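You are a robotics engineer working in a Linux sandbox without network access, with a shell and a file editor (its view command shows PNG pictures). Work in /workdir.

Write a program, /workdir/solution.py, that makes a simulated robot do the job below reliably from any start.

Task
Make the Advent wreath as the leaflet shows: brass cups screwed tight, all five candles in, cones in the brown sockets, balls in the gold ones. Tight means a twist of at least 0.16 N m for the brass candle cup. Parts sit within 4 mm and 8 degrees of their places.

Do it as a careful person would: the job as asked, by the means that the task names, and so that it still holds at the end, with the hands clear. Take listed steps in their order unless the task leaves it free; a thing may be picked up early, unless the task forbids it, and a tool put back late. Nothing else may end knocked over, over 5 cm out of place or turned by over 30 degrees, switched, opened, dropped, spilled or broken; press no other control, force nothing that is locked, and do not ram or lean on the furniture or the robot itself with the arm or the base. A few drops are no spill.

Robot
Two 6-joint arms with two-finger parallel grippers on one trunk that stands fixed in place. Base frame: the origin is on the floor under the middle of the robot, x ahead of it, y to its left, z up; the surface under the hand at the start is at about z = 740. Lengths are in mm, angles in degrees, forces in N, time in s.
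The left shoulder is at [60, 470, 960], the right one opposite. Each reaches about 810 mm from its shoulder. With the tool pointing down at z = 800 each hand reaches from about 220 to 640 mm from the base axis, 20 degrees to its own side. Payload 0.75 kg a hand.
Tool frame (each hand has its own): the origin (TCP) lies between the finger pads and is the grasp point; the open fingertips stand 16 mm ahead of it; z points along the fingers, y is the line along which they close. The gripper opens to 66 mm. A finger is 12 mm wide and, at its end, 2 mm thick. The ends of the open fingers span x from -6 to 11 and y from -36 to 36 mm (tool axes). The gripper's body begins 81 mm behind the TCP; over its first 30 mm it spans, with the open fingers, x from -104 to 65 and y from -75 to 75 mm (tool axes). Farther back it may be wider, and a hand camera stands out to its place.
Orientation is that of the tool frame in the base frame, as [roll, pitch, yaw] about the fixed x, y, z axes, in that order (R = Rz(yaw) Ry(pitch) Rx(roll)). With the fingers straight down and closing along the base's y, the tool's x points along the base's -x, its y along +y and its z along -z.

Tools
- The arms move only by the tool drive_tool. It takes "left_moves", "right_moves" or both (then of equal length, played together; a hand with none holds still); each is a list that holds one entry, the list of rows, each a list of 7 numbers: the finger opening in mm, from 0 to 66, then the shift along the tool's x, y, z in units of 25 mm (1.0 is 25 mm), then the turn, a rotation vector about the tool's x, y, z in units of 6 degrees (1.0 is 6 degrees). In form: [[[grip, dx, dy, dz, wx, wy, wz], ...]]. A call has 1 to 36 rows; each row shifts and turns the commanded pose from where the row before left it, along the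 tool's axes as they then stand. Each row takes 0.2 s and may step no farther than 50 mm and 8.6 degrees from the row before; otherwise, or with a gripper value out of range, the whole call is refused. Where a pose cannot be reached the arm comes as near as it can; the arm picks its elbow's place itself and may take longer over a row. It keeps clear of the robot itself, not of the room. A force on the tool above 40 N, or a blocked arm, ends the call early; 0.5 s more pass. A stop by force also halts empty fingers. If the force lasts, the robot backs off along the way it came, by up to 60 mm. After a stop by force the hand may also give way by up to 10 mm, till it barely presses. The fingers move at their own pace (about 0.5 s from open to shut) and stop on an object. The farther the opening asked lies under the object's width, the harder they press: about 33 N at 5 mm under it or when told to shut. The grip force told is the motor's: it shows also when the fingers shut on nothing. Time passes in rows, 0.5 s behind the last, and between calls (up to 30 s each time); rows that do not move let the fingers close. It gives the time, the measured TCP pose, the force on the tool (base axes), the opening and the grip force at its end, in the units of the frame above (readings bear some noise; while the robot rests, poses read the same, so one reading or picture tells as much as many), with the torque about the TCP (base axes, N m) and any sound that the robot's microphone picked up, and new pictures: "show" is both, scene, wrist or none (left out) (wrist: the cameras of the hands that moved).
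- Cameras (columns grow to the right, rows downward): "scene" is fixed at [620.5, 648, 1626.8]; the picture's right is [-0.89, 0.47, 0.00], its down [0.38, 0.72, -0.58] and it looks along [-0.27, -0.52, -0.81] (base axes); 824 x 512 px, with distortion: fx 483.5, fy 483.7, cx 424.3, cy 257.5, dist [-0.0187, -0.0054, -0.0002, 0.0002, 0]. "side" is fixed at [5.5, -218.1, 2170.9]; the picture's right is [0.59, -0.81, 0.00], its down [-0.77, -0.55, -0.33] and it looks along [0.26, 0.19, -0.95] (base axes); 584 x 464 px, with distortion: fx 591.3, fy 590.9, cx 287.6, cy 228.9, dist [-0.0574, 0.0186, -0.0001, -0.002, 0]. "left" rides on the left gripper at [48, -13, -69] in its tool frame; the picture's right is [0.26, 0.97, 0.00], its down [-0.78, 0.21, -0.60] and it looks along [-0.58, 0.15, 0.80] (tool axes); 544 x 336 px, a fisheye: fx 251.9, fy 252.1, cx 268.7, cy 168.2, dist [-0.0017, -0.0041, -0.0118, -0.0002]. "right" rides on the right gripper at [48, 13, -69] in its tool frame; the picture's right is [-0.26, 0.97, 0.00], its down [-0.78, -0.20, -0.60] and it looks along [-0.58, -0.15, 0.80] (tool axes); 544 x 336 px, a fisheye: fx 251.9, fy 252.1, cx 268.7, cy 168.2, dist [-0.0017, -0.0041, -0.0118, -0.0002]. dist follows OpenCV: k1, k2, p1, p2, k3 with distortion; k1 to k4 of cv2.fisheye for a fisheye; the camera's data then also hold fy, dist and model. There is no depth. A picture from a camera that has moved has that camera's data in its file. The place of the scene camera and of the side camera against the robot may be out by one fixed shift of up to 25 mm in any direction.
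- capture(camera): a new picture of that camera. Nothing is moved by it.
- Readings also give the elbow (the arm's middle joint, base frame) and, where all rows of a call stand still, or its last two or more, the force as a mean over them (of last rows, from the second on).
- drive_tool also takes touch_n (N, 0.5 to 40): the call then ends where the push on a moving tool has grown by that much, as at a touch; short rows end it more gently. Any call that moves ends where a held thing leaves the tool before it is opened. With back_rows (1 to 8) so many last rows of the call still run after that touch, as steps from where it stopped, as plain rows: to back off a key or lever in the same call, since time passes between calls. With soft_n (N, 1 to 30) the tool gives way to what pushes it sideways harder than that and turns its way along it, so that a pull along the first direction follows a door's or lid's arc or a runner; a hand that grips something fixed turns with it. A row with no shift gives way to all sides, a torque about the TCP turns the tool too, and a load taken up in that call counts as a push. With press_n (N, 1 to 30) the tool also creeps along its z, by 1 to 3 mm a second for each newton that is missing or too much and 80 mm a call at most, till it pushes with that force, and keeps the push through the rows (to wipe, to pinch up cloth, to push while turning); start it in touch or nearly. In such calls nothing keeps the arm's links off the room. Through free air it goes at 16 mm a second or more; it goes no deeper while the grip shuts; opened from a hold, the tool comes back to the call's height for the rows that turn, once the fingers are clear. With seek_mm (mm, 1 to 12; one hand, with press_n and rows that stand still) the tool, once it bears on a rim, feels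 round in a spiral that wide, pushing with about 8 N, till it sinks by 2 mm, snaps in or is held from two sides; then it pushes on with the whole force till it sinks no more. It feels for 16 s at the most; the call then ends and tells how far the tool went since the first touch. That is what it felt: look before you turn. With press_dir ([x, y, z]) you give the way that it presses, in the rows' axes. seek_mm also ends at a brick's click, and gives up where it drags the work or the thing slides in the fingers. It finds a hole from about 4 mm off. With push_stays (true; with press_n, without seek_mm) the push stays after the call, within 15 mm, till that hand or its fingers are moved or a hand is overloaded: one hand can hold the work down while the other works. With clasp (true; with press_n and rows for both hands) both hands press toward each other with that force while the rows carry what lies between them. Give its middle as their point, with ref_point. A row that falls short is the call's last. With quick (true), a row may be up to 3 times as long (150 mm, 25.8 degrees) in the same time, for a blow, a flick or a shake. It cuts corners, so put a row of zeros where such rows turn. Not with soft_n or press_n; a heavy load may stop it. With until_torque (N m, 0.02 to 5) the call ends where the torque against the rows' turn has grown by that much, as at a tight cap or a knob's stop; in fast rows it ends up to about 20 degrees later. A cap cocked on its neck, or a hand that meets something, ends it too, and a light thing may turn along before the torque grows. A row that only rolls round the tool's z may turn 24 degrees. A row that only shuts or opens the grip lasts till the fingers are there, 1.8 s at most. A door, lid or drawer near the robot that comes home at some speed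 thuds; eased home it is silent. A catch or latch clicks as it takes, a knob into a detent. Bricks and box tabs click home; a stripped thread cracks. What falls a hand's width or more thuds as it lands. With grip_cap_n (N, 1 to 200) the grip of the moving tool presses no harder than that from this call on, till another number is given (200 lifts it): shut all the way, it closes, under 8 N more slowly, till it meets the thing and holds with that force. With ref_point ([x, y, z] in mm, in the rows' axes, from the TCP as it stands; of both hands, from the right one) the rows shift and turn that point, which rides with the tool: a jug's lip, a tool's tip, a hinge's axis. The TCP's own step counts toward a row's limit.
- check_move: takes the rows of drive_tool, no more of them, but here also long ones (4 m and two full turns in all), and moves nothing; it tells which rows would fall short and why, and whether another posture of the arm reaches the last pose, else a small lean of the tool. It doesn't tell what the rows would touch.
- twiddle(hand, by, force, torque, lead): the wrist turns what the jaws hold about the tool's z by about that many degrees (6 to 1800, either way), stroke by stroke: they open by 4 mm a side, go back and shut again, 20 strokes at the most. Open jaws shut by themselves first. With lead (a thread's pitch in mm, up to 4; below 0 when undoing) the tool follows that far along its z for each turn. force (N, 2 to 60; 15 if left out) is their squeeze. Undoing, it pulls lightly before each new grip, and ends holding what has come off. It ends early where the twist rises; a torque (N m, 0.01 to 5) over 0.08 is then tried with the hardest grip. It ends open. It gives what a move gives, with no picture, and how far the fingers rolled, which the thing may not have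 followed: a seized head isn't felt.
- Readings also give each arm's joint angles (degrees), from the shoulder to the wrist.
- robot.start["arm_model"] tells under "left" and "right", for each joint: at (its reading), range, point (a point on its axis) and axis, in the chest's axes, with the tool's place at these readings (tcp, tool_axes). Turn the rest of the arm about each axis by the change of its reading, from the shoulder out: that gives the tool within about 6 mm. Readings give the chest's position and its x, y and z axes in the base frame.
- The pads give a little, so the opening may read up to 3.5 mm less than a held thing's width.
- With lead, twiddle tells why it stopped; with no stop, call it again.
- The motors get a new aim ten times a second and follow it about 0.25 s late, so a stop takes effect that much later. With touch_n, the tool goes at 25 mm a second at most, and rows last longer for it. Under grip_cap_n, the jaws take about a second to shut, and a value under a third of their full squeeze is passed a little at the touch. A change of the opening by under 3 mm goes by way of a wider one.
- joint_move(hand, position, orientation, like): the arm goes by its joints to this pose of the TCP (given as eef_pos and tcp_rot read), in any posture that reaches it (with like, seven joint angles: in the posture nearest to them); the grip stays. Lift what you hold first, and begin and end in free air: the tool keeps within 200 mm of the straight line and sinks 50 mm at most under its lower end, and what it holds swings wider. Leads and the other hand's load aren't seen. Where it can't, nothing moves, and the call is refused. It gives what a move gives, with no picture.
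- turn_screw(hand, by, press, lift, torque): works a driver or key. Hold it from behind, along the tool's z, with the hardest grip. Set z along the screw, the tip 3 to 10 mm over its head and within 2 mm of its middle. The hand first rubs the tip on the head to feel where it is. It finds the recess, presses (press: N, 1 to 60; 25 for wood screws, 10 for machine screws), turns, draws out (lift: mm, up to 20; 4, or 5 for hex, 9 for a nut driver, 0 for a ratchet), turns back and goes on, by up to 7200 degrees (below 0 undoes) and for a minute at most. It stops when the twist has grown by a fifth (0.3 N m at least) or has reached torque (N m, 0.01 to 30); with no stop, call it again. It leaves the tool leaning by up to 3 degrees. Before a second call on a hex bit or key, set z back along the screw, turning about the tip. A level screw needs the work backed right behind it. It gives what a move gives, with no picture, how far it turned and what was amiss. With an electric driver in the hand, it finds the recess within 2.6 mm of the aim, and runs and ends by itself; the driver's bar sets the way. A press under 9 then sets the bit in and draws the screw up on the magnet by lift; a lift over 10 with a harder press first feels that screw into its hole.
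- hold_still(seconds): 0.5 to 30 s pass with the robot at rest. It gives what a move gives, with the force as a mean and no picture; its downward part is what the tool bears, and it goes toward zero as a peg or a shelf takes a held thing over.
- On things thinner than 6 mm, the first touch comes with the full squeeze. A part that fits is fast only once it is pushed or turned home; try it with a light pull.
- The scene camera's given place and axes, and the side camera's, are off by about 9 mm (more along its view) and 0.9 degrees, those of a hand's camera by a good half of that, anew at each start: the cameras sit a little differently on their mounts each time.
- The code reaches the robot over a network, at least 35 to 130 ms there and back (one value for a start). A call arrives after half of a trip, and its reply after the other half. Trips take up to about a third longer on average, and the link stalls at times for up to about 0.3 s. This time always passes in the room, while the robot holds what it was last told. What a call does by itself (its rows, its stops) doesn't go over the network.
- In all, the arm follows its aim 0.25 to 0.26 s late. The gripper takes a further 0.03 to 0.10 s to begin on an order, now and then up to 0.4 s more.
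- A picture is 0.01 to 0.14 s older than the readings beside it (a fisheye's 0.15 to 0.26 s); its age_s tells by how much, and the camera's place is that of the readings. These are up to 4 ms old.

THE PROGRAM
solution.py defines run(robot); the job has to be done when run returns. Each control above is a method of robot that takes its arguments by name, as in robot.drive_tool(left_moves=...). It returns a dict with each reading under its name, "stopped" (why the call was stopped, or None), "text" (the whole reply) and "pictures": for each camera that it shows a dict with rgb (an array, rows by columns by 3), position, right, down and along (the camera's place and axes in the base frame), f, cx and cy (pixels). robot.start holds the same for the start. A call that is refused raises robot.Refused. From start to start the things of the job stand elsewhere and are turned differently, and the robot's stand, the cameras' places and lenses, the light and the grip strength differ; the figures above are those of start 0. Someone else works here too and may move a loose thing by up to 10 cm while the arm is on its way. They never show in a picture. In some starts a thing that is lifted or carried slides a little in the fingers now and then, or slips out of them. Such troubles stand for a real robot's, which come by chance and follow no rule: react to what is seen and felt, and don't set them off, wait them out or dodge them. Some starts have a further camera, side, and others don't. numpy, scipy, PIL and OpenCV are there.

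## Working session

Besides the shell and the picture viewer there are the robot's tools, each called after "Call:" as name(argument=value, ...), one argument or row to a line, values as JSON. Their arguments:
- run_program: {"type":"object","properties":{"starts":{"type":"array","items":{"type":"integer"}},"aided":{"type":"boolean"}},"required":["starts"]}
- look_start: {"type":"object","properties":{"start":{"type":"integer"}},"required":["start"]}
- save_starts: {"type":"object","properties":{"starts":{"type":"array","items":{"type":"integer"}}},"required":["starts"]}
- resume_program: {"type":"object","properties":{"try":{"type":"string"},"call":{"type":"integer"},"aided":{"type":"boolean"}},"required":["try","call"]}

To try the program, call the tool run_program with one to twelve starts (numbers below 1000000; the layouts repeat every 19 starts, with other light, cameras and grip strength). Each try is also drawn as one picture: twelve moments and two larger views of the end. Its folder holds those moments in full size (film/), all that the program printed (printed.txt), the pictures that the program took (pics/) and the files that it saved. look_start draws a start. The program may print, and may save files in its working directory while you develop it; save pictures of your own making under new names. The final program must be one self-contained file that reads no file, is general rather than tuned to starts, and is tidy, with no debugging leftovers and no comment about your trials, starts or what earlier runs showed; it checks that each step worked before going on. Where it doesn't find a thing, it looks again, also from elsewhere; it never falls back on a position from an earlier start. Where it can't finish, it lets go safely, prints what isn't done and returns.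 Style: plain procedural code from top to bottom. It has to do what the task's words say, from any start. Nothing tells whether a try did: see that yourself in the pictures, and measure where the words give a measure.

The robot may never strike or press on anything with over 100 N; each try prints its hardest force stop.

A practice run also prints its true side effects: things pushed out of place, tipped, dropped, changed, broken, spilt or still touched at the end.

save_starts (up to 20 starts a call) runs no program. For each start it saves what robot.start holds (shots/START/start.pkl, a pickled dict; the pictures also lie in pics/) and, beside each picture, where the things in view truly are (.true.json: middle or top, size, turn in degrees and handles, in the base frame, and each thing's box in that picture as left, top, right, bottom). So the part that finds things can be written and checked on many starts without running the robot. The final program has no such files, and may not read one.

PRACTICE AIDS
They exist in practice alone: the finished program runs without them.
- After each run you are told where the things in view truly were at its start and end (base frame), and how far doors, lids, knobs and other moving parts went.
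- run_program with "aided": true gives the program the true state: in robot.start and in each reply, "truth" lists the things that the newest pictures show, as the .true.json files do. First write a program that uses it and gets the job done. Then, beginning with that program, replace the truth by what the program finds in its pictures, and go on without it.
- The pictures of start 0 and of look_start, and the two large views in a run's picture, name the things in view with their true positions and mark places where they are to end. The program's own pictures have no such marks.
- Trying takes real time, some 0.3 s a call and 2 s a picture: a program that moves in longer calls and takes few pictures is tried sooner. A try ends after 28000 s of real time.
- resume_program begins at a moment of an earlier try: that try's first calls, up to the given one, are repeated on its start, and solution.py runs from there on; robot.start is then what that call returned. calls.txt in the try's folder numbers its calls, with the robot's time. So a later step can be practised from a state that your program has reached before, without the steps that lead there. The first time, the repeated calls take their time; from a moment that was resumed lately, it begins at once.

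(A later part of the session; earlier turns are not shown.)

```bash
sed -n 560,1130p /workdir/solution.py
```

```text
def set_ring(p, R):
    """Take a new pose of the ring; what is on it goes along."""
    WORLD["ring"] = np.r_[p[:2], TABLE], level(R)
    for thing in WORLD["things"]:
        if thing["place"] is not None:
            thing["p"] = spot(thing["place"], SEAT[thing["kind"]])


def ring_edges(eye):
    """The edges of the ring and its cups, in its frame (origin on the table)."""
    cups, edges = mounted("cup"), []
    for k, place in enumerate(PLACES):
        local = eye - place
        step = np.linalg.norm(local - 30 * UP) / 84
        if k % 3 < 2:
            P, M = silhouette(SOCKET, local, step)
            edges.append((P + place, M, "shiny" if k % 3 else "brown", k))
        elif k in cups:
            P, M = silhouette(SHAPE["cup"], local - SEAT["cup"] * UP, 1.4 * step)
            edges.append((P + place + SEAT["cup"] * UP, M, "gold", k))
        else:
            P, M = circle(11.0, WASHER_TOP, local, step)
            edges.append((P + place, M, "shiny", k))
    step = np.linalg.norm(eye) / 50
    edges.append((*silhouette(DISH, eye, step), "gold", CENTRE))
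    for k in range(4):
        along, across = rot_z(k * np.pi / 2).T[:2]
        for out in (across, -across):
            top = eye @ out < 11.8
            P = np.outer(np.arange(38, 76, step), along) + 11.8 * out + 6.9 * top * UP
            P, M = oriented(P, along, out + (UP if top else -UP), eye)
            keep = ~pierces(DISH, eye, P)
            edges.append((P[keep], M[keep], "green", CENTRE + 1))
    return edges


def top_view(view, material, xs, ys, z):
    """A material's map laid out on a level plane, and where the picture shows that plane."""
    X, Y = np.meshgrid(xs, ys, indexing="ij")
    uv = project(view, np.stack([X, Y, np.full_like(X, z)], -1))
    seen = sample(view["free"], uv).astype(np.float32)
    return sample(view["maps"][material], uv) * seen, seen


def search_ring(view):
    """Find the ring anywhere on the table in one picture from above; None if it is not there."""
    xs, ys = np.arange(100.0, 750, 3), np.arange(-450.0, 400, 3)
    green = top_view(view, "green", xs, ys, TABLE + 20)[0]
    r = np.hypot(*np.meshgrid(np.arange(-60, 61) * 3.0, np.arange(-60, 61) * 3.0))
    band, beside = (r > 95) & (r < 150), ((r > 40) & (r < 80)) | ((r > 165) & (r < 180))
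    score = cv2.filter2D(green, -1, np.float32(band / band.sum() - beside / beside.sum()), borderType=cv2.BORDER_CONSTANT)
    i, j = np.unravel_index(np.argmax(score), score.shape)
    if score[i, j] < 0.15:
        return None
    maps = [cv2.GaussianBlur(top_view(view, m, xs, ys, TABLE + z)[0], (0, 0), 1.5)
            for m, z in (("brown", 32), ("gold", 30), ("gold", 22))]
    maps[0] = maps[0] - 2 * maps[1]
    guesses = []
    for yaw in to_vector(WORLD["ring"][1])[2] + np.radians(np.arange(-45, 45, 2.5)):
        spots = PLACES @ rot_z(yaw).T / 3
        di, dj = np.meshgrid(np.arange(-6, 7), np.arange(-6, 7), indexing="ij")
        total = sum(sample(maps[k % 3], np.stack([j + dj + s[1], i + di + s[0]], -1)) for k, s in enumerate(spots))
        n = np.argmax(total)
        guesses.append((total.flat[n], yaw, xs[i] + 3 * di.flat[n], ys[j] + 3 * dj.flat[n]))
    fits = [fit([view], ring_edges, np.array([x, y, TABLE]), rot_z(yaw), doubt(12, 3), (8, 6, 4, 3, 3))
            for _, yaw, x, y in sorted(guesses, reverse=True)[:3]]
    best = max(fits, key=lambda f: f["count"])
    return best if best["share"] > 0.5 and best["count"] > 60 else None


def level(R):
    """The turn about the vertical that is nearest to these axes."""
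    return rot_z(np.arctan2(R[1, 0] - R[0, 1], R[0, 0] + R[1, 1]))


def solve_calibration():
    """Both arms' joint offsets and camera mounts, and the ring's pose, that explain all sightings of the ring."""
    ring_p, ring_R = WORLD["ring"]
    per_arm = np.r_[np.radians([2.0, 0.7, 0.7, 2.5, 2.5, 3.0]), [5.0] * 3, np.radians([0.6] * 3)]
    expected = np.r_[per_arm, per_arm, 50, 50, 0.2]

    def unpack(y):
        x = y * expected
        arms = {hand: (e[:6], ARM[hand]["mount"][0] + e[6:9], from_vector(e[9:]) @ ARM[hand]["mount"][1])
                for hand, e in zip(SIDE, (x[:12], x[12:24]))}
        return arms, (np.array([ring_p[0] + x[24], ring_p[1] + x[25], TABLE]), rot_z(x[26]) @ ring_R)

    def misfit(y):
        arms, (p1, R1) = unpack(y)
        errors = [y]
        for hand, q, seen_p, seen_R, weight in WORLD["sightings"]:
            offset, camera_p, camera_R = arms[hand]
            p, R = forward(hand, q + offset)
            c, C = p + R @ camera_p, R @ camera_R
            turn = C @ seen_R @ R1.T
            errors.append(weight @ np.r_[c + C @ seen_p - p1, (turn - turn.T)[[2, 0, 1], [1, 2, 0]] / 2])
        return np.concatenate(errors)

    solved = least_squares(misfit, np.r_[WORLD["calibration"], 0, 0, 0], loss="soft_l1", f_scale=2.5, max_nfev=12).x
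    WORLD["calibration"], WORLD["misfit"] = solved[:24], np.sqrt(np.mean(misfit(solved) ** 2))
    arms, WORLD["ring"] = unpack(solved)
    for hand, arm in ARM.items():
        arm["offset"], arm["camera"] = arms[hand][0], arms[hand][1:]
        arm["p"], arm["R"] = forward(hand, arm["q"] + arm["offset"])


def sighting(view, found):
    """The ring's pose in the camera's frame, with a weight that allows for the arm's play."""
    lever = np.eye(6)
    lever[:3, 3:] = np.cross(np.eye(3), found["p"] - view["c"]).T
    covariance = np.linalg.inv(found["information"] + doubt(50, 20)) + lever @ np.linalg.inv(doubt(0.4, 0.12)) @ lever.T
    weight = np.linalg.cholesky(np.linalg.inv(covariance)).T
    return view["hand"], view["q"], (found["p"] - view["c"]) @ view["R"], view["R"].T @ found["R"], weight


def add_sighting(view, first):
    """Find the ring in a picture and improve the calibration with it."""
    found = None if first else fit([view], ring_edges, *WORLD["ring"], doubt(12, 3), (12, 8, 5, 3, 3))
    if found is None or found["share"] < 0.6:
        found = search_ring(view)
    if found is None:
        return False
    if not WORLD["sightings"]:
        set_ring(found["p"], found["R"])
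    WORLD["sightings"].append(sighting(view, found))
    solve_calibration()
    return True


def sight_ring(hand):
    """Look at the ring from several postures; returns how often it was seen."""
    seen = 0
    # distance short of the ring's centre, height above the table, turn from the arm's bearing, pitch
    for back, height, turn, pitch in ((120, 230, 0, -8), (110, 190, 0, 0), (80, 170, -65, 0), (90, 145, -30, 20),
                                      (110, 140, 0, 35), (90, 145, 30, 20), (80, 170, 65, 0), (110, 140, 0, 0),
                                      (170, 250, -45 * SIDE[OTHER[hand]], -10)):
        centre = WORLD["ring"][0]
        yaw = bearing(hand, centre)
        R = pointing(yaw + turn, pitch)
        p = centre - back * radial(np.radians(yaw)) + height * UP
        while joints_for(hand, p + 15 * radial(np.radians(yaw)), R) is None and np.linalg.norm(p - centre) < 400:
            p = p - 10 * radial(np.radians(yaw))
        swing(hand, p, R)
        seen += add_sighting(look(hand), first=seen == 0)
    swing(hand, *parking(hand))
    return seen


def calibrate():
    """Solve for both arms' and cameras' errors; begin anew if the sightings do not agree."""
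    swing("left", *parking("left"))
    for _ in range(3):
        WORLD.update(sightings=[], calibration=np.zeros(24))
        if min(sight_ring("right"), sight_ring("left")) >= 5 and WORLD["misfit"] < 3:
            return
    raise Trouble("the ring was not seen well enough")


def begin(robot):
    start = robot.start
    ring_at, leaflet_at = np.array([[400.0, -50.0, TABLE], [620.0, -50.0, TABLE]])    # where to look first
    WORLD.update({"robot": robot, "things": [], "boxes": {}, "band": FIR_BAND, "wall": -np.inf,
                  "ring": (ring_at, np.eye(3)), "leaflet": (leaflet_at, np.eye(3)),
                  "step": None, "surveys": 0, "failures": [], "fell short": [], "leaned": [], "refuted": []})
    for hand in SIDE:
        picture = start["pictures"][hand]
        p, R = read_pose(start, hand)
        axes = Rotation.from_matrix(np.array([picture["right"], picture["down"], picture["along"]]).T).as_matrix()
        mount = R.T @ (np.array(picture["position"]) - p), R.T @ axes
        ARM[hand] = {"offset": np.zeros(6), "bias": np.zeros(6), "mount": mount, "camera": mount,
                     "grip": OPEN, "held": None, "adrift": True, "wood": table_colour(picture["rgb"])}
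    note(start)
    for hand, arm in ARM.items():
        arm["command"] = arm["q"] - droop(hand, arm["q"])
        anchor(hand)


# ---------------------------------------------------------------- the parts

# A part is a dict: kind, p (the middle of its foot), axis (foot to top), place (on the ring, or None), home.
PICKS = ("cone", "ball")
BELONGS = {"cup": (2, 5, 8, 11), "pillar": (CENTRE,), "cone": (0, 3, 6, 9), "ball": (1, 4, 7, 10),
           "candle": (2, 5, 8, 11)}
COLOUR = {"cup": "gold", "pillar": "wax", "cone": "cone", "ball": "gold", "candle": "red"}
SHAPE = {"cup": [(0, 0), (20, 0), (20, 12), (14, 12), (14, 36), (0, 36)],
         "pillar": [(0, 0), (25, 0), (25, 95), (19.5, 100), (0, 100)],
         "cone": [(0, 24), (9, 25), (14.5, 31), (16, 39), (14.5, 49), (11, 57), (6.5, 64), (3, 69), (0, 69)],
         "ball": [(19 * np.sin(a), 48 - 19 * np.cos(a)) for a in np.radians(np.arange(0, 181, 15))],
         "candle": [(0, 0), (10.5, 0), (10.5, 20), (7.2, 142), (5, 150), (0, 150)]}
STEM = tube(2.75, 0, 26)
# Each part as a few balls along its axis: height and radius.
BLOBS = {"cup": [(8, 18), (26, 14)], "pillar": [(25, 24), (60, 24), (94, 20)], "cone": [(38, 15), (55, 11)],
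         "ball": [(48, 19)], "candle": [(50, 9), (80, 8), (110, 8), (140, 7)]}
MIDDLE = {"cup": 20.0, "pillar": 75.0, "cone": 42.0, "ball": 48.0, "candle": 90.0}
# The angles from upright at which a part can rest.
TILTS = {"cup": (0, 104, 180), "pillar": (0, 90), "cone": (0, 86, 111), "ball": (0, 70, 97), "candle": (0, 91)}
# Heights above the table of a part's foot: where it meets its place, and where it ends.
MOUTH = {"cup": 30.5, "pillar": 22.4, "cone": 38.0, "ball": 38.0, "candle": 58.0}
SEAT = {"cup": 22.0, "pillar": 10.0, "cone": 20.0, "ball": 20.0, "candle": 35.0}
THREAD = 3.0
# The wooden holders: length, width and height.
BOXES = {"rack": (224.0, 62.0, 32.0), "block": (256.0, 130.0, 25.0)}
HOLE_FLOOR = 5.5
LEAFLET_WIDTH, LEAFLET_LEAN, LEAFLET_HEIGHT = 424.0, np.radians(18), 285.0


def new_part(kind, p, axis=UP, place=None):
    return {"kind": kind, "p": p, "axis": axis, "place": place, "home": False}


def forget(thing):
    WORLD["things"] = [t for t in WORLD["things"] if t is not thing]


def loose(kind):
    return [t for t in WORLD["things"] if t["kind"] == kind and t["place"] is None]


def usable(kind):
    """The places that can take a part of this kind."""
    return [k for k in BELONGS[kind] if kind != "candle" or k not in unfinished("cup")]


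def unfinished(kind):
    parts = mounted(kind)
    return [k for k in BELONGS[kind] if k not in parts or not parts[k]["home"]]


def standing(thing):
    return thing["axis"][2] > 0.95


def middle_of(thing):
    return thing["p"] + MIDDLE[thing["kind"]] * thing["axis"]


def astray(things):
    """Those of these parts that lie on or inside the ring."""
    return [t for t in things if np.linalg.norm((middle_of(t) - WORLD["ring"][0])[:2]) < RING_RADIUS + 40]


def tilt_of(thing):
    return np.degrees(np.arccos(np.clip(thing["axis"][2], -1, 1)))


def tilted(heading, tilt):
    return rot_z(np.radians(heading)) @ rot_y(np.radians(tilt)) @ UP


def resting(kind, point, heading, tilt):
    """A part that rests on level ground with its middle over this point."""
    axis = tilted(heading, tilt)
    lift = (SLICES[kind] @ [np.hypot(*axis[:2]), -axis[2]]).max()
    return new_part(kind, point + lift * UP - MIDDLE[kind] * axis * [1, 1, 0], axis)


def axes_along(axis):
    side = unit(np.cross(UP, axis) + [0, 1e-6, 0])
    return np.array([np.cross(side, axis), side, axis]).T


def slices(kind):
    """A part's radius and height at close steps, with its stem or wick."""
    profile = np.array(SHAPE[kind][1:-1][::3 if kind == "ball" else 1], float)
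    if kind in PICKS:
        profile = np.vstack([STEM[1], (STEM[1][0], 23), profile, (4, SHAPE[kind][-1][1])])
    elif kind != "cup":
        profile = np.vstack([profile, (2, profile[-1, 1] + 8)])
    steps = [np.linspace(a, b, int((b[1] - a[1]) / 20) + 1, endpoint=False) for a, b in zip(profile, profile[1:])]
    return np.vstack(steps + [profile[-1]])


SLICES = {kind: slices(kind) for kind in SHAPE}


def held_part(hand, tool=None):
    """What the hand holds, as a part in the base frame."""
    held, (p, R) = ARM[hand]["held"], tool or here(hand)
    return new_part(held["kind"], p + R @ held["p"], R @ held["axis"])


def pieces(thing):
    """A part as convex pieces, each a set of points."""
    rim = radial(np.arange(10) * np.pi / 5)
    hoops = [thing["p"] + (r * rim + z * UP) @ axes_along(thing["axis"]).T for r, z in SLICES[thing["kind"]]]
    return [np.vstack(pair) for pair in zip(hoops, hoops[1:])]


def with_depth(view, ignore=None, hold=True):
    """The picture together with a map of how far one sees before some known part is in the way."""
    things = [t for t in WORLD["things"] if t is not ignore]
    if hold and ARM[view["hand"]]["held"]:
        things.append(held_part(view["hand"], view["tool"]))
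    depth = np.full(view["free"].shape, 1e4, np.float32)
    blocks = [(np.linalg.norm(points - view["c"], axis=1).max() + 8, points) for t in things for points in pieces(t)
              if ((points - view["c"]) @ view["R"][:, 2]).min() > 0]
    for distance, points in sorted(blocks, key=lambda block: -block[0]):
        paint(view, depth, points, distance, grow=2)
    return dict(view, depth=depth)


def part_edges(kind, above, material):
    """The edges of a part from some height up, in a frame that lies at its middle."""
    def edges(eye):
        step = np.linalg.norm(eye) / 90
        eye = eye + MIDDLE[kind] * UP
        P, M = silhouette(SHAPE[kind], eye, step)
        found = [(P, M, material, 0)]
        if kind == "pillar":
            top = P[:, 2] > 94
            rim, outward = circle(*SHAPE[kind][2], eye, step)
            near = ((eye - rim) * rim)[:, :2].sum(1) > 0
            found = [(P[top], M[top], material, 0), (P[~top], M[~top], "any", 0), (rim[near], outward[near], "any", 0)]
        if kind in PICKS:
            P, M = silhouette(STEM, eye, step / 2)
            keep = (P[:, 2] < 21) & ~pierces(SHAPE[kind], eye, P + 3 * UP)
            end = P[:, 2] < 0.1
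            found += [(P[keep & ~end], M[keep & ~end], "stem", 1), (P[keep & end], M[keep & end], "stem", 2)]
        return [(P[P[:, 2] > above] - MIDDLE[kind] * UP, M[P[:, 2] > above], *rest) for P, M, *rest in found]
    return edges


def fit_part(views, thing, prior, off_by, above=-1.0, material=None):
    """Fit a part's outline; the result's p and axis are those of a part."""
    kind, middle = thing["kind"], middle_of(thing)
    scale = max(v["f"] / np.linalg.norm(v["c"] - middle) for v in views)
    spans = np.clip(np.round(off_by * scale * np.array([1.3, 0.8, 0.45, 0.25, 0.15])), 3, 40)
    found = fit(views, part_edges(kind, above, material or COLOUR[kind]), middle, axes_along(thing["axis"]), prior, spans,
                slack=max(1.0, scale * (1.2 if kind == "cone" else 0.35)))
    found["axis"] = found["R"][:, 2]
    found["p"] = found["p"] - MIDDLE[kind] * found["axis"]
    return found


def fit_resting(views, thing, off_by, close=False):
    """Fit a part that rests about where it is thought to be; close to it, the arm's error in height shows."""
    kind, above = thing["kind"], -1.0
    if thing["place"] is not None:
        prior, above = doubt([off_by, off_by, 2.0], 3.0), MOUTH[kind] - SEAT[kind] - 10 * (kind == "cup")
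    elif not standing(thing):
        prior = doubt([off_by, off_by, 3.0], [3.0, 3.0, 10.0])
    else:
        prior = doubt([off_by, off_by, 3.0 if close else 1.0], 0.7)
        above = 30.0 if kind == "candle" else 24.0 if in_block(thing) else -1.0
    return fit_part(views, thing, prior, off_by, above, "any" if close and kind == "pillar" else None)


def fit_seated(views, thing):
    """Fit a part at its place; the result also tells whether it stands upright and at its full depth there."""
    kind = thing["kind"]
    seat = spot(thing["place"], SEAT[kind] + THREAD * (kind == "cup" and not thing["home"]))
    found = fit_resting(views, dict(thing, p=seat), 3)
    if kind in ("pillar", *PICKS):
        again = fit_part(views, dict(thing, p=found["p"] + 3 * UP), doubt([2, 2, 8], 3), 4, MOUTH[kind] - SEAT[kind])
        found = again if again["count"] > 1.06 * found["count"] + 3 else found
    off = found["off"] = found["p"] + MIDDLE[kind] * (found["axis"] - UP) - seat
    found["sits"] = np.hypot(off[0], off[1]) < 7 and off[2] < 4 and tilt_of(found) < 7
    return found


def fit_leaning(views, thing, outline):
    """A clearly better fit than this outline, for a part that leans on something; else None."""
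    kind, middle, axes = thing["kind"], middle_of(thing), axes_along(thing["axis"])
    leans = [thing["axis"]] + [axes @ tilted(heading, 22) for heading in range(0, 360, 60)]
    best = max((fit_part(views, new_part(kind, middle - MIDDLE[kind] * axis, axis), doubt(8, 15), 9) for axis in leans),
               key=lambda f: f["share"])
    return best if best["share"] > max(0.6, outline["share"] + 0.2) else None


# ---------------------------------------------------------------- surveying the table

def colour_at(views, material, groups):
    """A material's mean strength at each group of points; a picture counts where it shows all of them."""
    total, weight = 0.0, 0.15
    for view in views:
        uv = project(view, groups)
        seen = sample(view["free"], uv).min(1) * (300 / np.linalg.norm(groups[:, 0] - view["c"], axis=1)) ** 2
        total, weight = total + seen * sample(view["maps"][material], uv).mean(1), weight + seen
    return total / weight


def votes(views, kind, feet, axis):
    """How much the pictures look as if a part were at each of these spots."""
    total, weight = np.zeros(len(feet)), np.full(len(feet), 0.15)
    blobs = BLOBS[kind][-1:] if kind == "pillar" and axis[2] > 0.95 else BLOBS[kind]    # its sides are in shade
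    for view in views:
        inside, outside = [], []
        for z, r in blobs:
            centre = feet + z * axis
            sight = unit(centre - view["c"])
            side = unit(np.cross(sight, axis))
            rise = np.cross(side, sight)
            inside += [centre + 0.6 * r * d for d in (side, -side, rise, -rise)]
            outside += [centre + (r + 7) * d for d in (side, -side)]
            if z == blobs[-1][0]:
                outside.append(centre + (r + 14) * rise)
            if z == blobs[0][0] and kind != "candle":
                outside.append(centre - (r + 14) * rise)
        uv = project(view, np.stack(inside + outside, 1))
        value, n = sample(view["maps"][COLOUR[kind]], uv), len(inside)
        seen = sample(view["free"], uv[:, :n]).min(1) * (300 / np.linalg.norm(feet - view["c"], axis=1)) ** 2
        total += seen * (value[:, :n].mean(1) - value[:, n:].mean(1))
        weight += seen
    return total / weight


def box_distance(name, points):
    """How far points are from a wooden holder: sideways, and above it."""
    p, R = WORLD["boxes"][name]
    local = (points - p) @ R
    return (np.abs(local[:, :2]) - np.array(BOXES[name][:2]) / 2).max(1), local[:, 2] - BOXES[name][2]


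def ground_under(points):
    """The height above the table of what a part would rest on at these points."""
    height = 20.0 * (np.abs(np.linalg.norm((points - WORLD["ring"][0])[:, :2], axis=1) - RING_RADIUS) < 32)
    for name in WORLD["boxes"]:
        height[box_distance(name, points)[0] < 0] = BOXES[name][2]
    return height


def in_block(thing):
    """Whether this is a pick that stands in one of the block's holes."""
    return (thing["kind"] in PICKS and standing(thing) and "block" in WORLD["boxes"]
            and box_distance("block", thing["p"][None])[0][0] < 0)


def nearest_views(views, thing):
    """The three closest pictures that show a part clear of the fingers."""
    points = [thing["p"] + z * thing["axis"] + r * d for z, r in BLOBS[thing["kind"]] for d in (*np.eye(3), *-np.eye(3))]
    return sorted(views, key=lambda v: np.linalg.norm(v["c"] - thing["p"])
                  + 1e3 * (1 - sample(v["free"], project(v, points)[None]).mean()))[:3]


def fit_lying(views, thing, off_by, tilts):
    """Fit a pick that has fallen over: at the best of these tilts, with its stem where the pictures show one."""
    kind, fits = thing["kind"], [fit_resting(views, thing, off_by)]
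    middle = fits[0]["p"] + MIDDLE[kind] * fits[0]["axis"]
    for tilt in tilts:
        axes = np.array([tilted(heading, tilt) for heading in range(0, 360, 4)])
        stems = middle + axes[:, None] * (np.arange(4.0, 21, 4) - MIDDLE[kind])[:, None]
        side = 8 * unit(np.cross(axes, UP))[:, None]
        beside = np.maximum(colour_at(views, "stem", stems + side), colour_at(views, "stem", stems - side))
        axis = axes[np.argmax(colour_at(views, "stem", stems) - beside)]
        fits.append(fit_resting(views, new_part(kind, middle - MIDDLE[kind] * axis, axis), off_by))
    return max(fits, key=lambda f: f["share"] + 0.1 * any(abs(tilt_of(f) - tilt) < 8 for tilt in TILTS[kind]))


def candidates(views, kind, tilt, most):
    """The likeliest poses of a kind of part that rests at this tilt, each checked by its outline."""
    X, Y = np.meshgrid(np.arange(PLATFORM_EDGE + 10, 800, 5.0), np.arange(-740.0, 700, 5.0))
    middles = np.stack([X.ravel(), Y.ravel(), np.full(X.size, TABLE)], -1)
    ground = ground_under(middles)
    if tilt == 0 and kind in ("candle", *PICKS):
        ground[ground == BOXES["block" if kind in PICKS else "rack"][2]] = HOLE_FLOOR
    model = resting(kind, np.zeros(3), 0, tilt)
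    middles[:, 2] += ground + (model["p"] + MIDDLE[kind] * model["axis"])[2]
    middles = middles[leaflet_distance(middles) > 5]
    strength = np.concatenate([colour_at(views, COLOUR[kind], m[:, None]) for m in np.array_split(middles, 3)])
    middles = middles[np.argsort(-strength)[:max(1, min(4000, np.sum(strength > 0.3)))]]
    axes = [tilted(heading, tilt) for heading in range(0, 360, 20 if tilt % 180 else 360)]
    score = np.array([votes(views, kind, middles - MIDDLE[kind] * axis, axis) for axis in axes])
    found = []
    while len(found) < most and score.max() > 0.12:
        i, j = np.unravel_index(np.argmax(score), score.shape)
        score[:, np.linalg.norm(middles - middles[j], axis=1) < 34] = 0
        guesses = [new_part(kind, middles[j] - MIDDLE[kind] * axes[i], axes[i])]
        near = nearest_views(views, guesses[0])
        if tilt % 180 and kind not in PICKS:
            guesses.append(new_part(kind, guesses[0]["p"] + SHAPE[kind][-1][1] * axes[i], axes[(i + 9) % 18]))
        outline = max((fit_lying(near, guess, 7, [tilt]) if tilt and kind in PICKS else fit_resting(near, guess, 7)
                       for guess in guesses), key=lambda f: f["share"])
        found.append(dict(new_part(kind, outline["p"], outline["axis"] if tilt else UP),
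                          share=outline["share"] * (0.85 if tilt else 1)))
    return [t for t in found if leaflet_distance(middle_of(t)) > BLOBS[kind][0][1] / 2]


def likelihood(views, thing):
    """How well the pictures bear a part out; less for a loose one that a closer look has refuted before."""
    refuted = sum(t["kind"] == thing["kind"] and thing["place"] is None and t["axis"] @ thing["axis"] > 0.9
                  and np.linalg.norm(t["p"] - thing["p"]) < 15 for t in WORLD["refuted"])
    return 0.6 ** refuted * ramp(thing["share"], 0.15, 0.8) * votes(views, thing["kind"], thing["p"][None], thing["axis"])[0]


def wipe(views, material, points):
    """Take a convex thing that is accounted for out of the pictures' colour maps."""
    for view in views:
        if ((points - view["c"]) @ view["R"][:, 2]).min() > 0:
            paint(view, view["maps"][material], points, 0, grow=1)


def explain(views, thing):
    """Add a part to the known ones."""
    WORLD["things"].append(thing)
    for points in pieces(thing):
        wipe(views, COLOUR[thing["kind"]], points)


def wipe_fittings(views):
    """Wipe out the ring's own brass and the leaflet's white card."""
    rim = radial(np.arange(10) * np.pi / 5)
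    for place, radius, top in [(CENTRE, *DISH[2])] + [(k, *SOCKET[2]) for k in BELONGS["ball"]]:
        wipe(views, "gold", np.vstack([spot(place, z) + radius * rim for z in (top - 15, top)]))
    p, R = WORLD["leaflet"]
    tile = np.array([(z * np.tan(LEAFLET_LEAN), y, z) for z in (-5, 55) for y in (-60, 60)])
    for y in (-160, -55, 55, 160):
        for z in range(0, 250, 55):
            wipe(views, "wax", p + (tile + (z * np.tan(LEAFLET_LEAN), y, z)) @ R.T)


def list_seated(views):
    """Check every place of the ring for its part. One that has tipped there is a loose part,
    and a candle that leans in its cup is to be set in anew."""
    WORLD["things"] = [t for t in WORLD["things"] if t["place"] is not None]
    seated = []
    for kind, places in BELONGS.items():
        for place in places:
            known = mounted(kind).get(place)
            thing = known or new_part(kind, spot(place, SEAT[kind]), place=place)
            near = [with_depth(view, thing) for view in nearest_views(views, thing)]
            outline = fit_seated(near, thing)
            thing["share"] = outline["share"]
            surely = thing["home"] and (kind == "cup" or (outline["share"] > 0.7 and outline["count"] > 40))
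            if surely or likelihood(views, thing) > (0.08 if known else 0.3):
                thing["home"] &= kind == "cup" or outline["sits"]
                if kind == "candle" and tilt_of(outline) > 2.8 and WORLD["leaned"].count(place) < 2:
                    WORLD["leaned"].append(place)
                    thing["home"] = False
                leaning = None if thing["home"] else fit_leaning(near, thing, outline)
                seated.append(new_part(kind, leaning["p"], leaning["axis"]) if leaning and tilt_of(leaning) > 10 else thing)
    WORLD["things"] = []
    for thing in seated:
        explain(views, thing)


def list_loose(views, tilts, least):
    """Add the parts that are still missing, likeliest first, as far as they are this likely."""
    views = [with_depth(view) for view in views]
    missing = {kind: len(places) - sum(t["kind"] == kind for t in WORLD["things"]) for kind, places in BELONGS.items()}
    found = [c for kind, n in missing.items() if n > 0 for tilt in TILTS[kind][:tilts]
             for c in candidates(views, kind, tilt, n + 4)
             if tilts > 1 or kind != "cup" or c["share"] > 0.66]        # a fallen ball looks rather like a cup
    while found:
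        scores = [likelihood(views, c) for c in found]
        thing = found.pop(int(np.argmax(scores)))
        if max(scores) < least:
            break
        if thing["share"] < 0.55:
            leaning = fit_leaning(nearest_views(views, thing), thing, thing)
            thing.update({key: leaning[key] for key in ("p", "axis")} if leaning else {})
        explain(views, thing)
        missing[thing["kind"]] -= 1
        found = [c for c in found if missing[c["kind"]]]


def find_boxes(views):
    """Place the candle rack and the pick block by their redder wood."""
    xs, ys = np.arange(100.0, 800, 5), np.arange(-740.0, 700, 5)
    layers = [top_view(view, "timber", xs, ys, TABLE + 28) for view in views]
    timber = sum(colour for colour, _ in layers) / (sum(seen for _, seen in layers) + 0.1)
    around = np.stack([*np.meshgrid(np.arange(-32, 33) * 5.0, np.arange(-32, 33) * 5.0, indexing="ij")], -1)
    table = np.stack(np.meshgrid(xs, ys, [TABLE], indexing="ij"), -1).reshape(-1, 3)
    for name, (length, width, _) in BOXES.items():
        best = []
        for yaw in np.radians(np.arange(0, 180, 3)):
            gap = (np.abs(around @ rot_z(yaw)[:2, :2]) - [length / 2, width / 2]).max(-1)
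            inside, border = gap < 0, (gap > 0) & (gap < 20)
            score = cv2.filter2D(timber, -1, np.float32(inside / inside.sum() - border / border.sum()),
                                 borderType=cv2.BORDER_CONSTANT)
            best.append((score.max(), yaw, int(score.argmax())))
        score, yaw, i = max(best)
```

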